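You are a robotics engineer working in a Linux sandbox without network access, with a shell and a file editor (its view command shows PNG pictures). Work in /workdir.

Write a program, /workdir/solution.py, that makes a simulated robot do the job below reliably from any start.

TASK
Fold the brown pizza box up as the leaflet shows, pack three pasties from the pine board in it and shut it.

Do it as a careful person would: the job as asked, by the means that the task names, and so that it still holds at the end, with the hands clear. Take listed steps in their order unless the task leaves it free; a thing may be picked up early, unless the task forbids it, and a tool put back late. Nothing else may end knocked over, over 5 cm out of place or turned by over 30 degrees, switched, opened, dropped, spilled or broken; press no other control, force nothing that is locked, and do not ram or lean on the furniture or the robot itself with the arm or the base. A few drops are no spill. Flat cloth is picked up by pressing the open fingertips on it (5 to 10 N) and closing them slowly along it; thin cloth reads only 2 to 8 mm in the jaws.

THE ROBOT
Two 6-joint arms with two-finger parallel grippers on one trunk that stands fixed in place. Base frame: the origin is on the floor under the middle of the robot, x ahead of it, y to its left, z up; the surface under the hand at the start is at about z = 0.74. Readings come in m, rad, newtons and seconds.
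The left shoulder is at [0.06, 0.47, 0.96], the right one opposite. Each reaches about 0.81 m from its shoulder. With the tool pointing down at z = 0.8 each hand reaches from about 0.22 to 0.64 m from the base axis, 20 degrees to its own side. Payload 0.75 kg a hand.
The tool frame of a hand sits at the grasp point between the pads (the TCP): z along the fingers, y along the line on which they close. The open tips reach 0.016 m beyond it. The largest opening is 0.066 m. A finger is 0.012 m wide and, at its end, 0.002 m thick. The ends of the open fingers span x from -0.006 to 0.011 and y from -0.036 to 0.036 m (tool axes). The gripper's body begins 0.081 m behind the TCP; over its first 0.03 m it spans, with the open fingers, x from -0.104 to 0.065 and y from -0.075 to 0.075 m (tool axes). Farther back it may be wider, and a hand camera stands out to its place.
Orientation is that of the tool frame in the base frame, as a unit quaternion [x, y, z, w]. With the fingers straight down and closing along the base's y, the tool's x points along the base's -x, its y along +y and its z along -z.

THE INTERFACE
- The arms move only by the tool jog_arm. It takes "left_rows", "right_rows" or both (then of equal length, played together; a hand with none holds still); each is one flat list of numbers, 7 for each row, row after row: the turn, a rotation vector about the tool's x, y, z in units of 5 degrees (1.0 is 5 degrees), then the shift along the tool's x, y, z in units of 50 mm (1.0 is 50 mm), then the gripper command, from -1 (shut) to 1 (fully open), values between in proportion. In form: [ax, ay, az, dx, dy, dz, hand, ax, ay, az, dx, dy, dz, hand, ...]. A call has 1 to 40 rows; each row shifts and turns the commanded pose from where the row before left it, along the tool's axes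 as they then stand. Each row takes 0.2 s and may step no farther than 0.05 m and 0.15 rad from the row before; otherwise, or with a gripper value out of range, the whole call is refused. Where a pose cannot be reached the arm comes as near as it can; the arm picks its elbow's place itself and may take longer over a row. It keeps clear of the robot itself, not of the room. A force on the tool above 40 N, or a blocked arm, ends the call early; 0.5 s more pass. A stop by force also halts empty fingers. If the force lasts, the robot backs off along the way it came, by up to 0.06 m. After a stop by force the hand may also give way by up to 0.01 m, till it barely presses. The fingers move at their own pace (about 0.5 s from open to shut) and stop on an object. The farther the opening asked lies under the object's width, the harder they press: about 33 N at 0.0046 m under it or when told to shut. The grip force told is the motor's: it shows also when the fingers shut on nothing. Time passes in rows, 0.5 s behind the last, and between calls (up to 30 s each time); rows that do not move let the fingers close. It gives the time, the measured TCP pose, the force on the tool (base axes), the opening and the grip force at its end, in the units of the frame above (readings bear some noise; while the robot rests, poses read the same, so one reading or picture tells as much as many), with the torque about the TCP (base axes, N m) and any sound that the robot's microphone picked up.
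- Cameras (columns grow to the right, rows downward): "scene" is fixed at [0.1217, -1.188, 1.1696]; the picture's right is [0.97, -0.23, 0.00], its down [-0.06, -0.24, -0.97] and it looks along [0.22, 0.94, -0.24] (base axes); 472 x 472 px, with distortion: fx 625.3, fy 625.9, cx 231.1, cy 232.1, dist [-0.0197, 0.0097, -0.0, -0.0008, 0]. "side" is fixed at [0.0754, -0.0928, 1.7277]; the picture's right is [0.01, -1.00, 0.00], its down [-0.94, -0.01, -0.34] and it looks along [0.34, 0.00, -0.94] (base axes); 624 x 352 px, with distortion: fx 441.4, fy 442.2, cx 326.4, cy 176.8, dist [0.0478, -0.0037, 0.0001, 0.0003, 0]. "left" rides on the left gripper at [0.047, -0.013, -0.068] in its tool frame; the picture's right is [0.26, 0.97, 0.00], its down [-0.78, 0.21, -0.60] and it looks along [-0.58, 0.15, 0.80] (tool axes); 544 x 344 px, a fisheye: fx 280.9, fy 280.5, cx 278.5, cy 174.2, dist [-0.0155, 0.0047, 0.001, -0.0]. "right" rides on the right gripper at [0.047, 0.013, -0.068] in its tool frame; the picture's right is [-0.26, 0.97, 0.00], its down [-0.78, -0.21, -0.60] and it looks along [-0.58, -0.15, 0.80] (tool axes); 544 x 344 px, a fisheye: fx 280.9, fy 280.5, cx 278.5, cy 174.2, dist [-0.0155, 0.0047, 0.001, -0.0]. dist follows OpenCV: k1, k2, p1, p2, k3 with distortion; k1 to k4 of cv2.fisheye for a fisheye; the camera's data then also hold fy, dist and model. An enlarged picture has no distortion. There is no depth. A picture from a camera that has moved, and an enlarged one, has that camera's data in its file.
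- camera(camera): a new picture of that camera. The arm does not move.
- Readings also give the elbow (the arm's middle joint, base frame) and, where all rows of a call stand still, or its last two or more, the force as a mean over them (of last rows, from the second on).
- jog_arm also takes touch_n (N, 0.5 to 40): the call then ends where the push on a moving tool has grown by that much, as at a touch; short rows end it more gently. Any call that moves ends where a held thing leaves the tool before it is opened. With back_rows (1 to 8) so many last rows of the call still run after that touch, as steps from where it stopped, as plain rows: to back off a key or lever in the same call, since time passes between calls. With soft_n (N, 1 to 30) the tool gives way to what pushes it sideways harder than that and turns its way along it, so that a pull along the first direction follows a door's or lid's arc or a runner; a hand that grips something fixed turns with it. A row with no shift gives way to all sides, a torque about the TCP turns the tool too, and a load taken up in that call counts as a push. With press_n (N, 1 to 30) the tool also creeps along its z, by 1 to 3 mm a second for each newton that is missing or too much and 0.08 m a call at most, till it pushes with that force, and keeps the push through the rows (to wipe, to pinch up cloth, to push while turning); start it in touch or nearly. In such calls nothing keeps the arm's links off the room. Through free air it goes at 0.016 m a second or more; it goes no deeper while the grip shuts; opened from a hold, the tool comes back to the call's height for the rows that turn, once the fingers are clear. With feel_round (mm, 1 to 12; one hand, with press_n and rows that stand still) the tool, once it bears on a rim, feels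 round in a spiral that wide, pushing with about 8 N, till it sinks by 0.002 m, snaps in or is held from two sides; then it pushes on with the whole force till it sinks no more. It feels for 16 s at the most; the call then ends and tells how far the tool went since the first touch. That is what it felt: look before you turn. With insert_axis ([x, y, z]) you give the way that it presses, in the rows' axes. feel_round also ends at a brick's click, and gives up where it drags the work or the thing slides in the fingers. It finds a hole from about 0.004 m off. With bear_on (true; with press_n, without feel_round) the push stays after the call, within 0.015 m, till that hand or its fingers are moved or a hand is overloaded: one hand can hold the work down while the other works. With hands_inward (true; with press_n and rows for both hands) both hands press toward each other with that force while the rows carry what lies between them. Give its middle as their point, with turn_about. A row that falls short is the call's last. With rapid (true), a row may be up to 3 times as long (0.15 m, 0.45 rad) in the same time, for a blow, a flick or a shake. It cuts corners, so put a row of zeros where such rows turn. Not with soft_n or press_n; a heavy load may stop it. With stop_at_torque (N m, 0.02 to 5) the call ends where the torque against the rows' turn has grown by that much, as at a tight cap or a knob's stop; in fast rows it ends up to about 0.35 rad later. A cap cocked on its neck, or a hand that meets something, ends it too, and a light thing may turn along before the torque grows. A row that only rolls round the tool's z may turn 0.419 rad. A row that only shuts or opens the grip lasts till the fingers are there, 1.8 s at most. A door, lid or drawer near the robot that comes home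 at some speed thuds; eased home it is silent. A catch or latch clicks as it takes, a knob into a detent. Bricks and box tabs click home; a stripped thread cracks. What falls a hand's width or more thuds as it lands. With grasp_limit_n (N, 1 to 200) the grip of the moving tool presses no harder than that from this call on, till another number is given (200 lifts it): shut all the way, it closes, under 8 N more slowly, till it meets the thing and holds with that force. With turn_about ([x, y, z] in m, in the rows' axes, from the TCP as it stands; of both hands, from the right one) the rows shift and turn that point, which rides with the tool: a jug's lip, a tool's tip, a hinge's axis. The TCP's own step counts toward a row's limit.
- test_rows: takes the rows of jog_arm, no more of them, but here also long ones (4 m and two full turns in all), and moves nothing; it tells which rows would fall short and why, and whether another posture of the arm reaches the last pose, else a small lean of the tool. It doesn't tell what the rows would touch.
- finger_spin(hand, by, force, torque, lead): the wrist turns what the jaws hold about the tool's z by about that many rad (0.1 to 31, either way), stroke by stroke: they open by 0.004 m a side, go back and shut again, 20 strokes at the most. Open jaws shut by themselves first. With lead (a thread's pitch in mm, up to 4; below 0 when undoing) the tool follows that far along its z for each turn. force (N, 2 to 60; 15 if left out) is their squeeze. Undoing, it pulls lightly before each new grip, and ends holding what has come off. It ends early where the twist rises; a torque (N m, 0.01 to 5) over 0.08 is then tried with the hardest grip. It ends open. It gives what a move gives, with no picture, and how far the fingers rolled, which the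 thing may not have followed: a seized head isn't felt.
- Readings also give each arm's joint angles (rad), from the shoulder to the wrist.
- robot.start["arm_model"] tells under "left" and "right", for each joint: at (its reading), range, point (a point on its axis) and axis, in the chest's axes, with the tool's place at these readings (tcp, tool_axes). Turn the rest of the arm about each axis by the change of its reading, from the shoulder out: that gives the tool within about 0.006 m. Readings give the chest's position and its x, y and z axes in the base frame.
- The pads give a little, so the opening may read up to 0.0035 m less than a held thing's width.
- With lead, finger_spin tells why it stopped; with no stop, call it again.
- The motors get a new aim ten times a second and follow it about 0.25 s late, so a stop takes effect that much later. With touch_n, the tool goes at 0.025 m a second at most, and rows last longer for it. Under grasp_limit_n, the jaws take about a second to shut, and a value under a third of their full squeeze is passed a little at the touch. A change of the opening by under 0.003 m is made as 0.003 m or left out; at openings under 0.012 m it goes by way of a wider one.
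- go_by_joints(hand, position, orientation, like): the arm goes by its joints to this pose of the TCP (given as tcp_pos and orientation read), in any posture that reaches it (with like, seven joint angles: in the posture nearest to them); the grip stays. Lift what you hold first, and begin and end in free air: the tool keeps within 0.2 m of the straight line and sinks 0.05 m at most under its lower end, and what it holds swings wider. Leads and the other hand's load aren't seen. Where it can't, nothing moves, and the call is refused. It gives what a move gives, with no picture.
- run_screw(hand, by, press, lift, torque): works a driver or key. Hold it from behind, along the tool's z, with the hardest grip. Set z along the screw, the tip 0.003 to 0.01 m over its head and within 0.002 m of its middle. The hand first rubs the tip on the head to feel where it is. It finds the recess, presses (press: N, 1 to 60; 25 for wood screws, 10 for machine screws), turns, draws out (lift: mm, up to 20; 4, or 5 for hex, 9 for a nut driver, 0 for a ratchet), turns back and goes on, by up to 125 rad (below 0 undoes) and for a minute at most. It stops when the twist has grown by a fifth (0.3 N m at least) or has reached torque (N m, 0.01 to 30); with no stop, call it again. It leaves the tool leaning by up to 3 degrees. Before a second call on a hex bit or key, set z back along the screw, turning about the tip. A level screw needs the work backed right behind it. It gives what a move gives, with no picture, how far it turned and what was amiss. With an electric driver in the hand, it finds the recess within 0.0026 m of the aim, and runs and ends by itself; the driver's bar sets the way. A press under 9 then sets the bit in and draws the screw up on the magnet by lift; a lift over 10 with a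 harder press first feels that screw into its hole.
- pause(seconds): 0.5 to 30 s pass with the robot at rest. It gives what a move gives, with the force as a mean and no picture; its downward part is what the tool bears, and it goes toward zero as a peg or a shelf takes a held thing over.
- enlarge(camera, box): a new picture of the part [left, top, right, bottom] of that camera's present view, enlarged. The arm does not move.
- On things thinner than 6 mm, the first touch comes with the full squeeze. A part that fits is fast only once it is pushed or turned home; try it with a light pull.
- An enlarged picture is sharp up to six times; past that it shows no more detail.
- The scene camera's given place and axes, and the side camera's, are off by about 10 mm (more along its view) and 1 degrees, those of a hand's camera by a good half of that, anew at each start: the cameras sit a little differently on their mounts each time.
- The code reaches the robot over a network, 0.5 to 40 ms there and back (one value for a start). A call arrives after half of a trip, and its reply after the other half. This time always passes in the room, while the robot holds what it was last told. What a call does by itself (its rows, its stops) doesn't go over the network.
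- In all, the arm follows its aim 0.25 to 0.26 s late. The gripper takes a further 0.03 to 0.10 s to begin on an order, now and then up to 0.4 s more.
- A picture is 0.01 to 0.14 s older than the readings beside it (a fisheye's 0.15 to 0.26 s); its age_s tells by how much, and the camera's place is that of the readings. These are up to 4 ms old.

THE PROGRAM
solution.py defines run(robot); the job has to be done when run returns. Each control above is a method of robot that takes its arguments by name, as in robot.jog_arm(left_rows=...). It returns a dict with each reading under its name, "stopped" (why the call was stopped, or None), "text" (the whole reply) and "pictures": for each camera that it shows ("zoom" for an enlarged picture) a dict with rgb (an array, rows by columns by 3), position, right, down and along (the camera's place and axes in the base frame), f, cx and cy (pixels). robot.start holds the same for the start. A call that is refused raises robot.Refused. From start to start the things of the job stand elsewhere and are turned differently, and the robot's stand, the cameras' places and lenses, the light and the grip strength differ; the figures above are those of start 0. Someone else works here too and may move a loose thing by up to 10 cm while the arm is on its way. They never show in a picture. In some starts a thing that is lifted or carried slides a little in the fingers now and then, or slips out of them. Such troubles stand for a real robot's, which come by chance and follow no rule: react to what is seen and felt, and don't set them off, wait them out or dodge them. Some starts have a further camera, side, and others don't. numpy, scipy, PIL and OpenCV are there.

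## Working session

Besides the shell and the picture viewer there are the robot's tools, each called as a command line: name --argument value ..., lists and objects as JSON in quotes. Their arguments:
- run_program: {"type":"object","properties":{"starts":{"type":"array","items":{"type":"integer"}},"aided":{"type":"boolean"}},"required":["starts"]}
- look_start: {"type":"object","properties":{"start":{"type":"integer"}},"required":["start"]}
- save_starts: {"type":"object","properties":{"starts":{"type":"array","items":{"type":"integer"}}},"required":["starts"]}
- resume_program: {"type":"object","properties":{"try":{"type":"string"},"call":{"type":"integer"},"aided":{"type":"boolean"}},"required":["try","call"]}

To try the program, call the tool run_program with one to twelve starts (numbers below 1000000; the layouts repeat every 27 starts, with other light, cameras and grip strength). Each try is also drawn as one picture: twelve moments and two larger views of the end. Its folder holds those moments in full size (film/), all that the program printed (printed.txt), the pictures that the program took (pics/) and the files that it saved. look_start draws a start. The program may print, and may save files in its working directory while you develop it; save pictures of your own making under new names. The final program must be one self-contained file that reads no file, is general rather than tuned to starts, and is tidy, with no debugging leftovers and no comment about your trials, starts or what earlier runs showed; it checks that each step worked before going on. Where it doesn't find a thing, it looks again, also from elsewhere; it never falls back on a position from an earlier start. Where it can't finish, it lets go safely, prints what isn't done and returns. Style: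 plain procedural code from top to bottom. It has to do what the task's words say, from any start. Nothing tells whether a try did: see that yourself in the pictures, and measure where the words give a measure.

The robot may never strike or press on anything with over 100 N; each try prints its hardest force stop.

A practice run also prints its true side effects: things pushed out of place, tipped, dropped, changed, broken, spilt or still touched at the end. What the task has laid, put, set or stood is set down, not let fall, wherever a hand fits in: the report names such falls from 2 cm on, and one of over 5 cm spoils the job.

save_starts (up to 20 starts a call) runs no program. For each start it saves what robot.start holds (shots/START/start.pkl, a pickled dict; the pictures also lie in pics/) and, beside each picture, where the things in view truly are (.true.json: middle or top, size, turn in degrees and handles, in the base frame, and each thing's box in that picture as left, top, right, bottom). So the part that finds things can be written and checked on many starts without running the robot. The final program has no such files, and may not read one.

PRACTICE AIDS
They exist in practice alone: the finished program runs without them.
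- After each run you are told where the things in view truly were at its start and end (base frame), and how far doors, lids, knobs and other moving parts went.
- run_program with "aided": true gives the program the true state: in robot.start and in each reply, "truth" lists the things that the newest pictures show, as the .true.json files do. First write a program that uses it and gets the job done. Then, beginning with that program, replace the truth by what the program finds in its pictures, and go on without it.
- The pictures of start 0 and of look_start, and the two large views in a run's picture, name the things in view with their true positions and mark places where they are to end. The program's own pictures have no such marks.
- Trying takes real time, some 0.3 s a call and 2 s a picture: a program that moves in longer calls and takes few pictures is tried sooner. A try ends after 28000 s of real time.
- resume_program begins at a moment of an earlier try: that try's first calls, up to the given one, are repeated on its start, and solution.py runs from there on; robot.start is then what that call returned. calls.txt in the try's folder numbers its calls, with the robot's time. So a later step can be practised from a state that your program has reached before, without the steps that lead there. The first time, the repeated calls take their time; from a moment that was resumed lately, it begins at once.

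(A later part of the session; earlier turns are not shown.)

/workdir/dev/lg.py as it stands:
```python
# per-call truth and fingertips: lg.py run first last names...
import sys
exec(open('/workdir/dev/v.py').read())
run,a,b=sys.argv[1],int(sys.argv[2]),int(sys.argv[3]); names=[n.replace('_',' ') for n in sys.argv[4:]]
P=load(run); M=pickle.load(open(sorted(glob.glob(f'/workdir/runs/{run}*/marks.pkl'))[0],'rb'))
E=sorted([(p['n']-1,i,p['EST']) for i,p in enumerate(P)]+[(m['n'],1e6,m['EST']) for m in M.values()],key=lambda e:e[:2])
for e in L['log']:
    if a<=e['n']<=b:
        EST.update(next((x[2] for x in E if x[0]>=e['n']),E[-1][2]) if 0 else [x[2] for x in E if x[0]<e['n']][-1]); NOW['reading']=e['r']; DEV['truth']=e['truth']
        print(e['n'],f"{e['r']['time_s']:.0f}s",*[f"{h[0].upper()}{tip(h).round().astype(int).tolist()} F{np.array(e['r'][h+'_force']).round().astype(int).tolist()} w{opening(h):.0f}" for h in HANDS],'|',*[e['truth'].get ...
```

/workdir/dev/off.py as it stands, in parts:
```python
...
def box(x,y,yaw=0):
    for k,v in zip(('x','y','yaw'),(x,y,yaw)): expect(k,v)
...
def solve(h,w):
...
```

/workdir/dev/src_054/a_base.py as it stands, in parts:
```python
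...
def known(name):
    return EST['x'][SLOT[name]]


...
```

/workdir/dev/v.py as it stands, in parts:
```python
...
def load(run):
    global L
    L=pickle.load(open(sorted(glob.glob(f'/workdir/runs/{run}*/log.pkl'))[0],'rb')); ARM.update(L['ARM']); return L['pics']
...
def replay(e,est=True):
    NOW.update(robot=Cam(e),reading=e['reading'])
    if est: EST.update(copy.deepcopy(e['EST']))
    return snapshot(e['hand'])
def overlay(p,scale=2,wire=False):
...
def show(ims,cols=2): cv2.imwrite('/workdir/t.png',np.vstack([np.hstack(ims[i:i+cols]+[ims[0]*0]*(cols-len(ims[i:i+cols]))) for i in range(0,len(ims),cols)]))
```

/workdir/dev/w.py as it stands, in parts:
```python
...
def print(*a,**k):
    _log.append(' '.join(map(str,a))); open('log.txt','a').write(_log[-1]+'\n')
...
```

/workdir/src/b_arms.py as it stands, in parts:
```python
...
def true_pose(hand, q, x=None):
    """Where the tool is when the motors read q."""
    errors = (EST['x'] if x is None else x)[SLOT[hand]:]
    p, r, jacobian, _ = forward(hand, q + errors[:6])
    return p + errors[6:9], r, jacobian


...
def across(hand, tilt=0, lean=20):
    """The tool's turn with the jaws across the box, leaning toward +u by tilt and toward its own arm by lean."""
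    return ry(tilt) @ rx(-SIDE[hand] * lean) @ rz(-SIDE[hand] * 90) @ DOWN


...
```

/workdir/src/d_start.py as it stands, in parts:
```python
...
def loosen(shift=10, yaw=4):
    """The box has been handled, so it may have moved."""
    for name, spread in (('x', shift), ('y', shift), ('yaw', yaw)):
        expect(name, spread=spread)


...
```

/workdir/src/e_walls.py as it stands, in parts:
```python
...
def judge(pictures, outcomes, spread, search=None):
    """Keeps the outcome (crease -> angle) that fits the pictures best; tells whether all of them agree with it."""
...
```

View /workdir/t.png

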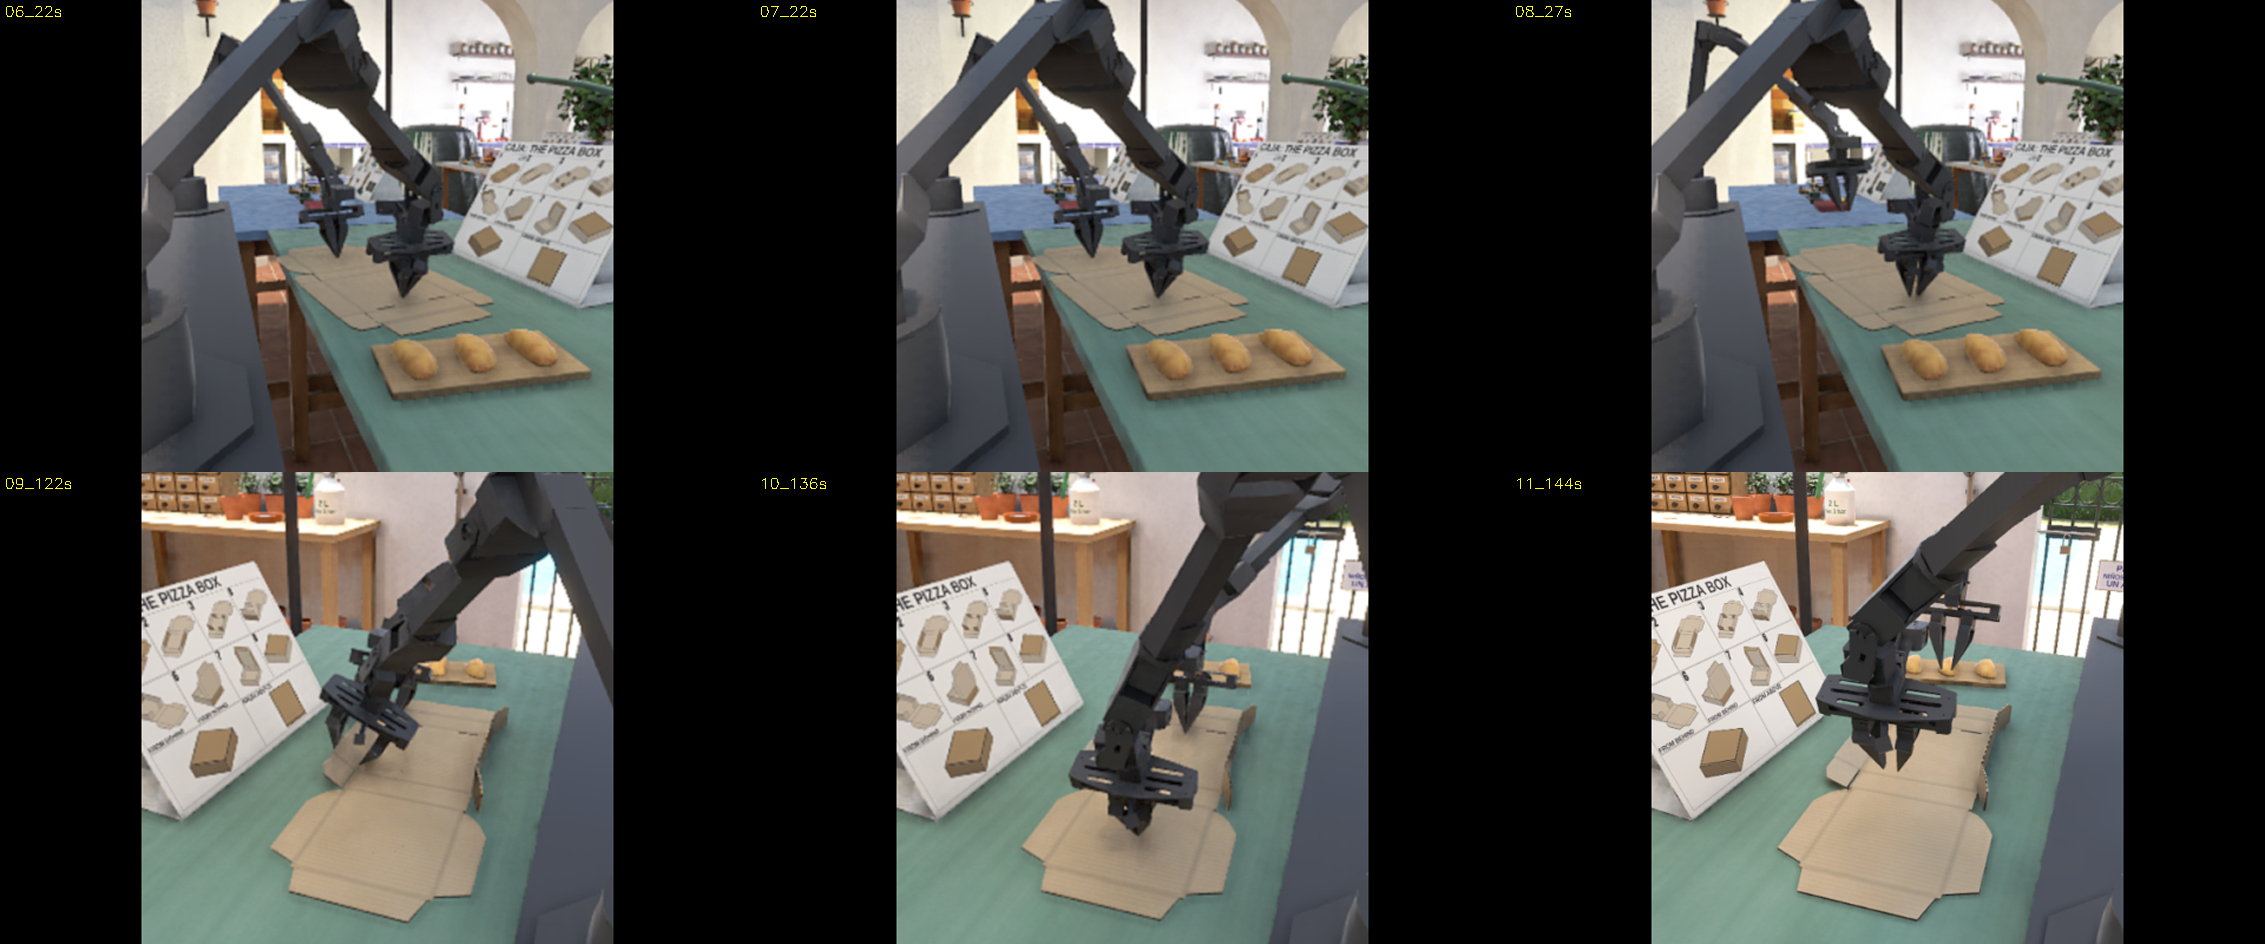

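```bash
cd /workdir; cat > /tmp/a.py <<'E'
exec(open('/workdir/dev/off.py').read())
np.set_printoptions(precision=2)
for h,spot in (('left',(0,230)),('right',(0,-60))):
  for x,y in((380,20),(440,20),(320,0)):
    box(x,y)
    for tilt,lean in((0,20),(0,10),(0,0),(15,10),(-15,10),(15,0)):
        m,q=solve(h,at(np.array([*spot,3]),across(h,tilt,lean),0))
        if q is None: print(h,x,tilt,lean,'-'); continue
        p,r,J,_=true_pose(h,q); Jt=J[:3]+np.cross(J[3:].T,r@[2.5,0,16]).T
        C=Jt@np.diag(1/STIFFNESS)@Jt.T/1000
        print(h,x,y,tilt,lean,'margin',round(m*57),'q5',round(q[4]*57),'Czz',C[2,2].round(2),'N/T',C[2,:2]/C[2,2],'Cxx,Cyy',C[0,0].round(1),C[1,1].round(1))
E
python /tmp/a.py; python dev/lg.py 059_start0 16 30;  python dev/lg.py 059_start1 16 33
```

```text
16 18s L[0, 234, 20] F[1, 0, 3] w0 R[-1, -60, 22] F[1, 1, 2] w0 | box 374,-15,-1
17 22s L[76, 272, 5] F[-11, 0, 18] w0 R[86, -24, 4] F[-12, -8, 14] w0 | box 450,17,-1
18 23s L[74, 271, 24] F[2, 0, -5] w0 R[80, -21, 22] F[0, -1, -4] w0 | box 449,17,-1
19 25s L[58, 198, 128] F[-5, 4, -1] w66 R[66, -136, 129] F[7, 4, -3] w66 | box 449,17,-1
22 28s L[-2, 233, 21] F[2, -1, 3] w0 R[-4, -62, 19] F[-2, -2, 1] w0 | box 449,17,-1
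23 30s L[-22, 233, 5] F[8, 0, 6] w0 R[-21, -58, 4] F[10, 4, 5] w0 | box 435,17,-1
24 31s L[-22, 233, 23] F[0, 0, -4] w0 R[-17, -58, 22] F[1, 2, -4] w0 | box 435,17,-1
25 33s L[-12, 168, 131] F[-6, 4, 1] w66 R[-9, -167, 132] F[6, 5, -2] w66 | box 435,17,-1
28 36s L[-116, 76, 14] F[1, 0, 3] w66 R[-115, -73, 15] F[2, 2, 3] w66 | box 435,17,-1
29 38s L[-115, 73, 3] F[-5, 5, 19] w66 R[-114, -73, 3] F[-3, -5, 16] w66 | box 436,17,-1
30 39s L[-111, 73, 3] F[-3, 3, 22] w55 R[-114, -73, 3] F[-3, -4, 16] w66 | box 436,17,-1
16 18s L[-1, 230, 21] F[1, 0, 2] w0 R[-1, -63, 20] F[0, 2, 3] w0 | box 329,-2,-23
17 22s L[0, 269, 5] F[4, -5, 4] w0 R[58, -26, 3] F[-10, -4, 13] w0 | box 381,16,-15
18 23s L[-6, 256, 22] F[1, 0, -4] w0 R[58, -28, 21] F[0, 2, -5] w0 | box 381,15,-15
19 25s L[26, 216, 127] F[-2, 2, -2] w66 R[161, -91, 128] F[-1, 0, -5] w66 | box 381,15,-15
22 28s L[-3, 232, 22] F[0, 0, 3] w0 R[-1, -62, 20] F[2, 2, 2] w0 | box 381,15,-15
23 31s L[-8, 248, 4] F[6, -5, 6] w0 R[63, -44, 3] F[-10, -3, 11] w0 | box 416,25,-7
24 33s L[-8, 238, 23] F[3, -1, -4] w0 R[60, -46, 22] F[-2, 0, -5] w0 | box 416,25,-7
25 35s L[9, 178, 129] F[-6, 4, -1] w66 R[102, -145, 133] F[3, 3, -2] w66 | box 416,25,-7
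28 37s L[-2, 231, 21] F[0, 0, 2] w0 R[-6, -62, 17] F[1, 1, 2] w0 | box 416,25,-7
29 40s L[-12, 217, 4] F[8, 1, 6] w0 R[45, -69, 3] F[-12, -6, 15] w0 | box 440,14,1
30 41s L[-11, 220, 22] F[2, -1, -6] w0 R[40, -65, 25] F[3, 2, -4] w0 | box 441,14,1
31 43s L[2, 162, 130] F[-5, 4, 0] w66 R[48, -171, 133] F[7, 6, -2] w66 | box 441,14,1Traceback (most recent call last):
  File "/tmp/a.py", line 9, in <module>
    p,r,J,_=true_pose(h,q); Jt=J[:3]+np.cross(J[3:].T,r@[2.5,0,16]).T
    ^^^^^^^
ValueError: not enough values to unpack (expected 4, got 3)
```

```bash
cd /workdir; sed -i 's/p,r,J,_=true_pose/p,r,J=true_pose/' /tmp/a.py; python /tmp/a.py
```

```text
left 380 20 0 20 margin 42 q5 30 Czz 0.78 N/T [ 0.79 -0.61] Cxx,Cyy 2.8 2.8
left 380 20 0 10 margin 42 q5 32 Czz 0.75 N/T [ 0.83 -0.62] Cxx,Cyy 2.7 3.0
left 380 20 0 0 margin 40 q5 39 Czz 0.72 N/T [ 0.78 -0.53] Cxx,Cyy 2.6 3.3
left 380 20 15 10 margin 35 q5 52 Czz 0.79 N/T [ 0.39 -0.68] Cxx,Cyy 2.7 3.6
left 380 20 -15 10 margin 46 q5 11 Czz 0.85 N/T [ 0.98 -0.69] Cxx,Cyy 2.3 2.8
left 380 20 15 0 margin 33 q5 58 Czz 0.75 N/T [ 0.35 -0.5 ] Cxx,Cyy 2.7 3.8
left 440 20 0 20 margin 36 q5 37 Czz 1.01 N/T [ 0.7  -0.54] Cxx,Cyy 2.8 3.8
left 440 20 0 10 margin 36 q5 39 Czz 0.96 N/T [ 0.72 -0.51] Cxx,Cyy 2.7 4.0
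left 440 20 0 0 margin 34 q5 46 Czz 0.93 N/T [ 0.71 -0.4 ] Cxx,Cyy 2.7 4.3
left 440 20 15 10 margin 28 q5 60 Czz 1.0 N/T [ 0.37 -0.59] Cxx,Cyy 2.6 4.7
left 440 20 -15 10 margin 40 q5 18 Czz 1.07 N/T [ 0.9 -0.5] Cxx,Cyy 2.5 3.5
left 440 20 15 0 margin 26 q5 66 Czz 0.95 N/T [ 0.35 -0.41] Cxx,Cyy 2.7 4.8
left 320 0 0 20 margin 47 q5 23 Czz 0.64 N/T [ 0.8  -0.74] Cxx,Cyy 2.9 2.0
left 320 0 0 10 margin 46 q5 26 Czz 0.62 N/T [ 0.87 -0.79] Cxx,Cyy 2.7 2.3
left 320 0 0 0 margin 44 q5 35 Czz 0.6 N/T [ 0.77 -0.71] Cxx,Cyy 2.6 2.7
left 320 0 15 10 margin 40 q5 45 Czz 0.66 N/T [ 0.37 -0.79] Cxx,Cyy 2.8 2.8
left 320 0 -15 10 margin 44 q5 8 Czz 0.69 N/T [ 0.84 -1.  ] Cxx,Cyy 1.9 2.7
left 320 0 15 0 margin 38 q5 52 Czz 0.63 N/T [ 0.3  -0.62] Cxx,Cyy 2.8 3.1
right 380 20 0 20 margin 27 q5 37 Czz 1.53 N/T [0.41 0.63] Cxx,Cyy 5.0 3.3
right 380 20 0 10 margin 23 q5 49 Czz 1.45 N/T [0.37 0.61] Cxx,Cyy 5.2 3.6
right 380 20 0 0 margin 18 q5 62 Czz 1.39 N/T [0.37 0.48] Cxx,Cyy 5.5 3.8
right 380 20 15 10 margin 16 q5 66 Czz 1.52 N/T [0.11 0.63] Cxx,Cyy 5.3 3.9
right 380 20 -15 10 margin 28 q5 34 Czz 1.53 N/T [0.48 0.62] Cxx,Cyy 4.7 3.5
right 380 20 15 0 margin 9 q5 80 Czz 1.44 N/T [0.07 0.51] Cxx,Cyy 5.5 4.0
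right 440 20 0 20 margin 20 q5 45 Czz 1.76 N/T [0.37 0.57] Cxx,Cyy 5.1 4.2
right 440 20 0 10 margin 16 q5 57 Czz 1.66 N/T [0.35 0.53] Cxx,Cyy 5.3 4.5
right 440 20 0 0 margin 9 q5 71 Czz 1.59 N/T [0.36 0.39] Cxx,Cyy 5.6 4.7
right 440 20 15 10 margin 4 q5 79 Czz 1.75 N/T [0.09 0.56] Cxx,Cyy 5.3 4.8
right 440 20 -15 10 margin 22 q5 39 Czz 1.75 N/T [0.49 0.51] Cxx,Cyy 4.9 4.3
right 440 15 0 -
right 320 0 0 20 margin 34 q5 29 Czz 1.25 N/T [0.47 0.72] Cxx,Cyy 4.6 2.5
right 320 0 0 10 margin 31 q5 40 Czz 1.19 N/T [0.41 0.72] Cxx,Cyy 4.6 2.9
right 320 0 0 0 margin 27 q5 53 Czz 1.14 N/T [0.38 0.59] Cxx,Cyy 5.0 3.1
right 320 0 15 10 margin 25 q5 56 Czz 1.24 N/T [0.13 0.72] Cxx,Cyy 4.8 3.2
right 320 0 -15 10 margin 34 q5 28 Czz 1.25 N/T [0.46 0.75] Cxx,Cyy 4.1 3.0
right 320 0 15 0 margin 21 q5 67 Czz 1.19 N/T [0.07 0.6 ] Cxx,Cyy 5.1 3.3
```

```bash
cd /workdir; python dev/lg.py 059_start0 224 233;  python dev/lg.py 059_start0 242 249; python dev/lg.py 059_start0 257 263; python dev/lg.py 059_start0 272 278;  python dev/lg.py 059_start0 284 310 back lid flap; cut -c1-200 runs/059_start2/log.txt | sed -n '/fold_front/,$p'; python dev/lg.py 059_start2 130 200 front rim inner
```

```text
224 473s L[-33, 299, 302] F[-4, 2, -1] w64 R[-21, -260, 85] F[1, 0, 3] w66 | box 375,-58,0
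226 475s L[-33, 298, 303] F[-2, 2, -2] w64 R[-21, -239, 15] F[-4, -4, 19] w66 | box 375,-58,0
227 483s L[-32, 298, 303] F[0, 1, 0] w64 R[-21, -238, 15] F[-2, -2, 17] w60 | box 375,-58,0
228 484s L[-32, 297, 302] F[-3, 2, -1] w64 R[-21, -238, 15] F[-2, -2, 18] w60 | box 375,-58,0
229 485s L[-33, 314, 347] F[0, -1, -3] w64 R[-20, -238, 15] F[-2, -2, 18] w60 | box 375,-58,0
230 486s L[-33, 314, 347] F[1, 0, -4] w64 R[-20, -238, 15] F[-2, -2, 18] w60 | box 375,-58,0
231 488s L[-33, 314, 348] F[2, -1, -2] w64 R[-18, -237, 15] F[-2, -1, 15] w66 | box 375,-58,0
232 490s L[-33, 314, 348] F[1, -1, -3] w64 R[-22, -244, 59] F[0, 0, -5] w66 | box 375,-58,0
233 491s L[-33, 314, 349] F[1, 0, -3] w64 R[-22, -247, 111] F[-1, 1, -4] w66 | box 375,-58,0
243 503s L[-37, 300, 298] F[0, 1, 2] w64 R[-25, -237, 15] F[-2, -2, 14] w66 | box 375,-58,0
244 510s L[-37, 300, 297] F[0, 0, 1] w64 R[-25, -235, 15] F[0, -1, 15] w42 | box 375,-58,0
245 512s L[-37, 300, 297] F[0, 0, 1] w64 R[-26, -238, 65] F[1, 0, -6] w39 | box 375,-58,0
246 515s L[-37, 300, 297] F[-1, 1, 1] w64 R[-32, -27, 70] F[-4, -6, 0] w39 | box 375,-58,0
247 517s L[-37, 300, 297] F[0, 1, 1] w64 R[-33, -25, 6] F[0, -2, 11] w39 | box 376,-58,0
248 520s L[-37, 300, 297] F[0, 0, 0] w64 R[-33, -27, 68] F[0, 0, -4] w50 | box 376,-58,0
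249 522s L[-37, 300, 298] F[-4, 2, -2] w64 R[-15, -13, 200] F[1, 0, -4] w66 | box 376,-58,0
258 531s L[-36, 299, 298] F[-3, 1, -2] w64 R[52, -239, 16] F[-4, -4, 11] w66 | box 376,-58,0
259 535s L[-36, 299, 298] F[-3, 1, -1] w64 R[53, -238, 16] F[-4, -2, 10] w44 | box 376,-58,0
260 536s L[-36, 299, 298] F[-3, 1, 0] w64 R[52, -240, 65] F[-1, 0, -5] w44 | box 376,-58,0
261 539s L[-36, 299, 299] F[-2, 1, 0] w64 R[32, -23, 70] F[-7, -7, 0] w44 | box 376,-58,0
262 541s L[-36, 299, 299] F[-2, 0, -1] w64 R[33, -25, 7] F[-1, -1, 8] w44 | box 376,-58,0
263 544s L[-36, 299, 299] F[0, 1, -2] w64 R[33, -27, 71] F[0, -1, -5] w52 | box 376,-58,1
273 555s L[-34, 300, 300] F[0, 1, 0] w64 R[134, -239, 16] F[-2, -1, 8] w66 | box 376,-58,1
274 559s L[-34, 300, 300] F[0, 0, 0] w64 R[134, -238, 16] F[-4, -1, 9] w44 | box 376,-58,1
275 561s L[-34, 300, 300] F[-1, 1, 0] w64 R[133, -240, 64] F[1, 0, -5] w44 | box 376,-58,1
276 564s L[-34, 300, 300] F[-1, 0, 1] w64 R[2, 54, 71] F[-7, -11, 0] w44 | box 376,-58,1
277 566s L[-34, 300, 300] F[0, 1, 0] w64 R[1, 55, 7] F[-8, -11, 13] w44 | box 376,-58,0
278 569s L[-34, 300, 300] F[0, 1, -1] w64 R[0, 54, 68] F[0, 0, -4] w52 | box 377,-57,0
284 576s L[-34, 299, 300] F[0, 0, 0] w64 R[-18, -12, 199] F[1, 0, -3] w65 | 32.3 -1.4 59.9 box 377,-57,0
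285 580s L[-3, 333, 114] F[1, 0, 3] w4 R[-6, -112, 25] F[-5, -2, 4] w0 | 32.3 -1.4 59.9 box 377,-57,0
286 581s L[0, 290, 82] F[-3, 0, 3] w4 R[2, -102, 23] F[-4, -3, 3] w0 | 32.3 -1.4 59.9 box 377,-56,0
287 590s L[9, 79, 61] F[-4, 6, 4] w66 R[4, -99, 23] F[-3, -2, 3] w0 | 90.5 57.5 59.9 box 377,-53,0
288 591s L[9, 78, 61] F[-3, 6, 3] w66 R[3, -148, 37] F[4, 2, -5] w0 | 90.5 57.5 59.9 box 377,-53,0
289 595s L[9, 78, 61] F[-3, 5, 2] w66 R[-15, -130, 171] F[0, 0, -4] w66 | 90.5 57.5 59.9 box 377,-54,0
291 599s L[10, 78, 61] F[-2, 4, 2] w66 R[-3, -82, 160] F[0, 0, 4] w0 | 90.5 57.5 59.9 box 377,-55,0
292 601s L[9, 77, 61] F[2, 0, 1] w66 R[0, -77, 142] F[-2, -1, 2] w0 | 90.5 57.9 59.9 box 377,-55,0
293 602s L[8, 74, 61] F[-3, 6, 3] w66 R[1, -74, 131] F[0, -4, 4] w0 | 87.9 62.9 78.0 box 377,-55,0
294 603s L[8, 72, 59] F[-4, 9, 7] w66 R[1, -72, 114] F[1, -4, 3] w0 | 87.3 65.4 107.2 box 377,-55,0
295 605s L[8, 70, 54] F[-3, 9, 9] w66 R[1, -73, 96] F[2, -2, 3] w0 | 90.5 66.1 120.1 box 377,-55,0
296 606s L[9, 70, 49] F[-4, 9, 11] w66 R[-2, -73, 80] F[3, -2, 1] w0 | 90.5 71.0 126.9 box 376,-56,0
297 608s L[9, 69, 44] F[-2, 9, 11] w66 R[-2, -77, 64] F[2, -2, 2] w0 | 90.3 76.6 122.9 box 376,-57,0
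298 609s L[10, 68, 43] F[-4, 11, 15] w66 R[-2, -78, 62] F[2, -4, 0] w0 | 90.1 77.4 122.1 box 377,-58,0
299 611s L[7, 71, 47] F[-3, 5, 4] w60 R[2, -74, 92] F[-5, -6, 1] w0 | 86.8 86.0 90.5 box 376,-59,0
300 613s L[6, 71, 45] F[-3, 4, 1] w60 R[5, -71, 54] F[2, 0, 3] w0 | 87.4 92.6 87.0 box 376,-59,0
301 615s L[6, 71, 45] F[-2, 3, 1] w60 R[5, -130, 131] F[5, 4, -2] w0 | 87.4 92.6 87.0 box 376,-59,0
302 616s L[5, 76, 58] F[7, -6, -4] w66 R[4, -131, 131] F[6, 4, -2] w0 | 87.4 92.6 87.0 box 376,-59,0
303 620s L[4, 76, 58] F[5, -4, -3] w66 R[-16, -131, 171] F[5, 5, -2] w66 | 87.4 92.6 87.0 box 376,-59,0
305 622s L[6, 117, 154] F[0, 0, -4] w66 R[-16, -131, 171] F[5, 5, -2] w66 | 87.4 92.6 87.0 box 376,-59,0
306 625s L[-26, 317, 191] F[4, -3, -1] w66 R[-40, -184, 190] F[6, 4, -1] w66 | 87.4 92.6 87.0 box 376,-59,0
309 628s L[-30, 321, 191] F[5, -2, -1] w66 R[-38, -179, 190] F[5, 2, -2] w66 | 87.4 92.6 87.0 box 376,-59,0
310 630s L[-30, 329, 239] F[1, -1, -4] w66 R[-38, -179, 190] F[5, 3, -2] w66 | 87.4 92.6 87.0 box 376,-59,0
[fold_front#11: call 139, 256 s]
   slid 139 box 392,16,1 est 395.0,21.4,0.9 []
[close_front#12: call 139, 256 s]
   true front=51.8 rim=50.1 inner=63.2 near=86.9 nfe=84.9 nbe=82.9 far=84.2 ffe=83.8 fbe=87.3 box 394,19,2 est 396.8,25.1,1.9
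     est 158  front=51 inner=53 rim=58 [(204, 4), (182, 84), (226, 3), (224, 0), (139, 47), (214, 43), (170, 15), (183, 75)]
   slid 158 box 394,19,2 est 396.8,25.1,1.9 []
[close_front#13: call 158, 306 s]
  !! 164 stopped in row 4 (right hand): the force on the tool passed its limit at 40 N (the readings are from after the stop); the commanded pose is now the measured one
close_front: stopped in row 4 (right hand): the force on the tool passed its limit at 40 N (the readings are from after the stop); the commanded pose is now the measured one
   true front=52.5 rim=50.5 inner=31.5 near=86.9 nfe=85.0 nbe=82.8 far=83.2 ffe=84.3 fbe=87.2 box 395,27,2 est 397.2,33.6,2.0
     est 173  front=51 inner=51 rim=57 [(127, 4), (174, 83), (127, 56), (205, 4), (127, 46), (175, 73), (123, 4), (174, 73)]
   slid 191 box 397,20,-1 est 398.7,14.6,-0.9 [(183, 5), (87, 117), (182, 2), (81, 114), (188, 3), (81, 114)]
[close_front#14: call 191, 362 s]
  !! 197 stopped in row 6 (right hand): the force on the tool passed its limit at 47 N (the readings are from after the stop); the commanded pose is now the measured one
close_front: stopped in row 6 (right hand): the force on the tool passed its limit at 47 N (the readings are from after the stop); the commanded pose is now the measured one
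   true front=51.7 rim=50.5 inner=37.3 near=86.9 nfe=84.9 nbe=82.4 far=83.2 ffe=84.3 fbe=86.8 box 402,27,-1 est 404.2,33.7,-0.3
     est 206  front=49 inner=43 rim=48 [(122, 74), (180, 13), (180, 7), (195, 0), (146, 37), (188, 53), (174, 4), (188, 82)]
   slid 218 box 396,18,-1 est 398.6,13.1,-0.9 [(205, 1), (102, 74), (197, 1), (98, 70)]
[close_front#15: call 218, 410 s]
   true front=51.5 rim=48.9 inner=63.9 near=86.9 nfe=84.9 nbe=82.3 far=83.5 ffe=84.3 fbe=86.7 box 394,16,-3 est 396.4,22.8,-2.4
     est 232  front=50 inner=53 rim=59 [(155, 39), (168, 0), (218, 0), (180, 0), (135, 34), (191, 13), (164, 12), (174, 71)]
Stopped, because the front wall does not lock. Not done: fold and lock the front wall; raise the back wall and the lid; fold the wings and the flap; pack the pasties; shut the box
[end: call 238, 454 s]
   true front=51.5 rim=48.9 inner=63.9 near=86.9 nfe=84.9 nbe=82.3 far=83.5 ffe=84.3 fbe=86.7 box 394,16,-3 est 396.4,22.8,-2.4
[(472, -351, 764, -101, 0), (317, -312, 764, -98, 0), (395, -332, 764, -109, 0)]
130 237s L[-140, 131, 65] F[1, -1, 3] w20 R[-94, -55, 64] F[0, 1, 4] w44 | 0.1 -0.2 0.2 box 393,16,1
131 240s L[-141, 132, 64] F[-1, 1, 0] w20 R[-92, -57, 24] F[1, 1, 4] w2 | 0.1 -0.2 0.2 box 393,16,1
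132 241s L[-141, 132, 64] F[-2, 0, 0] w20 R[-92, -57, 24] F[1, 3, 15] w2 | 0.1 -0.2 0.2 box 393,16,1
133 242s L[-140, 129, 19] F[1, 1, 2] w20 R[-92, -57, 24] F[1, 2, 16] w2 | 0.1 -0.2 0.2 box 393,16,1
134 247s L[-87, 64, 19] F[-3, 5, 2] w22 R[-92, -57, 24] F[1, 2, 16] w2 | 0.1 -0.2 0.2 box 393,16,1
135 251s L[-87, 111, 82] F[-1, -1, -5] w51 R[-92, -57, 24] F[1, 2, 16] w2 | 0.1 -0.2 0.2 box 392,16,1
136 254s L[-86, 110, 83] F[1, 0, -4] w51 R[-92, -55, 90] F[1, 0, -4] w30 | 0.1 -0.2 0.2 box 392,16,1
137 256s L[-35, 163, 128] F[-4, 4, 0] w64 R[-38, -168, 132] F[-1, 0, -4] w66 | 0.1 -0.2 0.2 box 392,16,1
140 260s L[-94, 56, 65] F[2, -1, 3] w44 R[-36, -191, 61] F[-1, 1, 3] w66 | 0.1 -0.2 0.2 box 392,16,1
141 264s L[-93, 57, 23] F[0, 2, 5] w2 R[-36, -191, 61] F[-2, 0, 3] w66 | 0.1 -0.2 0.2 box 392,16,1
142 265s L[-93, 57, 23] F[0, 2, 3] w2 R[-36, -191, 61] F[-1, 1, 2] w66 | 0.1 -0.2 0.2 box 392,16,1
143 266s L[-91, 59, 31] F[3, -6, -4] w2 R[-34, -189, 24] F[-3, -2, 2] w66 | 0.1 -0.2 0.2 box 395,16,1 tilt5 z13
144 268s L[-91, 59, 31] F[4, -5, -4] w2 R[-35, -157, 24] F[-4, -3, 3] w66 | 0.1 -0.2 0.2 box 395,16,1 tilt5 z13
145 269s L[-92, 59, 23] F[-2, 2, 17] w2 R[-35, -157, 23] F[-3, -2, 0] w66 | 8.4 4.0 3.4 box 395,19,2
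146 276s L[-92, 59, 23] F[-1, 7, 17] w2 R[-36, -74, 56] F[-4, -7, 0] w66 | 82.6 1.3 1.3 box 394,19,2 tilt1 z2
147 279s L[-92, 59, 22] F[2, -2, 16] w2 R[-33, -207, 80] F[6, 4, -4] w66 | 42.5 1.3 1.3 box 394,19,2
148 280s L[-92, 59, 22] F[-1, 2, 18] w2 R[-31, -176, 50] F[-2, -4, 2] w24 | 47.2 1.9 1.7 box 394,19,2
149 287s L[-91, 59, 22] F[0, 0, 16] w2 R[-35, -82, 26] F[-3, -5, 5] w29 | 89.1 91.0 46.0 box 395,19,2
150 289s L[-91, 59, 22] F[1, 0, 17] w2 R[-36, -84, 11] F[0, -1, 10] w25 | 90.3 96.3 60.7 box 395,19,2
151 292s L[-91, 59, 22] F[-1, 2, 19] w2 R[-33, -90, 11] F[1, -2, 0] w8 | 90.5 69.6 110.4 box 396,21,3
152 293s L[-91, 59, 22] F[0, 2, 18] w2 R[-35, -91, 11] F[7, 10, -1] w8 | 90.0 69.0 111.1 box 395,20,2
153 296s L[-91, 59, 22] F[0, 2, 17] w2 R[-34, -91, 11] F[-8, -11, 18] w8 | 90.4 69.6 110.5 box 395,20,2
154 299s L[-92, 59, 22] F[0, 2, 18] w2 R[-40, -90, 89] F[1, 0, -4] w36 | 51.9 50.1 63.2 box 394,19,2
155 302s L[-91, 56, 88] F[0, 0, -5] w30 R[-40, -89, 90] F[0, 0, -3] w36 | 51.8 50.1 63.2 box 394,19,2
156 306s L[-31, 168, 129] F[0, -1, -5] w66 R[-41, -164, 130] F[4, 5, -2] w66 | 51.8 50.1 63.2 box 394,19,2
159 310s L[-94, 57, 66] F[1, -1, 3] w44 R[-35, -214, 84] F[4, 3, -2] w24 | 51.8 50.1 63.2 box 394,19,2
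160 313s L[-94, 57, 23] F[1, -1, 3] w2 R[-35, -214, 85] F[4, 3, -3] w24 | 51.5 50.0 63.2 box 394,19,2
161 314s L[-94, 57, 22] F[2, -4, 14] w2 R[-35, -214, 85] F[5, 2, -1] w24 | 51.5 50.0 63.2 box 394,19,2
162 316s L[-94, 57, 22] F[2, -2, 15] w2 R[-36, -172, 47] F[-4, -4, 2] w24 | 51.5 50.0 63.2 box 394,19,2
163 323s L[-93, 58, 22] F[5, -5, 16] w2 R[-40, -70, 50] F[-14, -13, 31] w30 | 91.5 87.0 3.1 box 394,21,2
164 324s L[-93, 58, 22] F[-1, 1, 1] w2 R[-41, -71, 49] F[-3, -3, 7] w29 | 91.3 76.3 18.5 box 394,21,2
165 326s L[-91, 55, 18] F[0, 0, 2] w17 R[-41, -70, 49] F[0, 1, 5] w32 | 90.6 71.9 27.5 box 394,21,2
166 327s L[-92, 74, 63] F[4, -4, -4] w17 R[-41, -70, 49] F[0, 1, 5] w32 | 90.6 71.0 29.2 box 394,21,2
167 329s L[-91, 75, 109] F[0, 0, -5] w17 R[-41, -70, 49] F[0, 1, 4] w32 | 90.6 70.6 29.6 box 394,21,2
168 330s L[-91, 75, 110] F[0, 0, -5] w17 R[-40, -65, 50] F[1, 2, 7] w49 | 86.4 73.0 31.3 box 394,21,2
169 331s L[-91, 74, 110] F[0, 0, -5] w17 R[-40, -63, 100] F[1, 0, -4] w49 | 52.5 50.5 31.5 box 395,27,2
170 332s L[-91, 74, 111] F[0, -1, -4] w17 R[-40, -64, 116] F[1, 1, -3] w49 | 52.5 50.5 31.5 box 395,27,2
171 336s L[-28, 165, 127] F[-6, 3, 0] w66 R[-40, -164, 132] F[3, 3, -2] w64 | 52.5 50.5 31.5 box 395,27,2
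174 339s L[-1, 237, 21] F[0, 0, 2] w0 R[-1, -49, 21] F[0, 1, 3] w0 | 44.5 57.0 45.7 box 395,27,2
175 342s L[15, 221, 4] F[-8, 7, 14] w0 R[6, -77, 3] F[4, 8, 7] w0 | 22.8 66.8 60.8 box 403,10,0
176 343s L[14, 221, 25] F[3, -1, -4] w0 R[1, -72, 22] F[4, 3, -4] w0 | 39.3 53.2 40.7 box 401,9,0
177 345s L[9, 166, 130] F[-4, 3, -1] w66 R[-2, -177, 128] F[5, 6, -2] w66 | 39.5 43.9 30.9 box 399,4,-1
180 348s L[1, 229, 21] F[0, 0, 3] w0 R[-2, -57, 21] F[1, 1, 3] w0 | 39.5 43.9 30.9 box 399,4,-1
181 350s L[-2, 262, 4] F[4, -6, 7] w0 R[-5, -29, 3] F[-3, -8, 11] w0 | 40.5 43.9 30.9 box 399,32,-1
182 351s L[-4, 258, 23] F[2, -1, -4] w0 R[-1, -34, 25] F[3, 4, -4] w0 | 40.3 42.7 29.5 box 400,30,0
183 354s L[-1, 192, 129] F[-5, 4, -1] w66 R[1, -152, 129] F[6, 6, -2] w66 | 39.4 38.8 25.6 box 396,17,-1
186 356s L[-1, 229, 20] F[1, 0, 3] w0 R[-3, -58, 18] F[-3, -2, 2] w0 | 39.4 38.8 25.6 box 396,17,-1
187 358s L[5, 247, 4] F[3, -6, 4] w0 R[1, -43, 3] F[-5, -7, 10] w0 | 40.2 39.0 25.6 box 400,30,-1
188 360s L[0, 242, 24] F[3, -1, -5] w0 R[4, -45, 28] F[4, 4, -4] w0 | 40.2 39.0 25.6 box 399,29,-1
189 362s L[3, 180, 130] F[-6, 4, 0] w66 R[4, -161, 132] F[6, 5, -2] w66 | 39.4 38.8 24.0 box 397,20,-1
192 366s L[-91, 55, 64] F[2, -1, 3] w44 R[-39, -208, 82] F[5, 3, -2] w24 | 39.4 38.8 24.0 box 397,20,-1
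193 369s L[-91, 54, 24] F[1, 0, 4] w2 R[-39, -209, 82] F[4, 2, -2] w24 | 39.5 38.8 24.0 box 398,20,-1
194 370s L[-91, 54, 24] F[2, -4, 16] w2 R[-39, -209, 82] F[5, 2, -3] w24 | 39.5 38.8 24.0 box 398,20,-1
195 372s L[-91, 54, 24] F[3, -6, 17] w2 R[-34, -171, 49] F[-4, -3, 2] w24 | 39.5 38.8 24.0 box 398,20,-1
196 378s L[-91, 55, 23] F[3, -6, 20] w2 R[-36, -70, 50] F[-12, -8, 26] w32 | 90.8 49.6 46.6 box 398,21,-1
197 380s L[-91, 55, 24] F[-1, 2, 2] w2 R[-36, -72, 48] F[-3, -6, 2] w28 | 90.6 51.9 56.0 box 398,22,-1
198 381s L[-91, 54, 23] F[1, -1, 1] w18 R[-35, -72, 48] F[0, 0, 1] w31 | 85.5 55.9 54.7 box 399,25,-1
199 383s L[-92, 74, 69] F[4, -5, -3] w18 R[-35, -71, 48] F[0, 1, 2] w31 | 85.5 55.9 54.7 box 399,25,-1
200 384s L[-91, 75, 113] F[-1, 0, -5] w18 R[-35, -71, 48] F[-1, 0, 1] w31 | 85.5 55.9 54.7 box 399,25,-1
```

```bash
cd /workdir; cat > /tmp/a.py <<'E'
exec(open('/workdir/dev/v.py').read())
P=load('059_start0'); by={p['n']:p for p in P}
ims=[]
for o in (dict(back=89,lid=90,flap=88),dict(back=86,lid=74,flap=55)):
    pics=[replay(by[307]),replay(by[308])]; loosen(0,0)
    print(judge(pics,[o],5),[round(known(n),1) for n in('x','y','back','lid','flap')])
    ims+=[overlay(p,1.5,True) for p in pics]
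for n in (225,242):
    p=replay(by[n]); im=p['rgb'][...,::-1].copy(); c,_=cv2.findContours(np.uint8(p['pasty']>.5),0,1); cv2.drawContours(im,c,-1,(255,0,0),1); ims.append(cv2.resize(im,None,fx=1.5,fy=1.5))
show(ims)
E
python /tmp/a.py
```

```text
True [np.float64(379.3), np.float64(-57.3), np.float64(85.7), np.float64(80.3), np.float64(87.5)]
True [np.float64(379.6), np.float64(-58.8), np.float64(88.5), np.float64(77.9), np.float64(54.8)]
```

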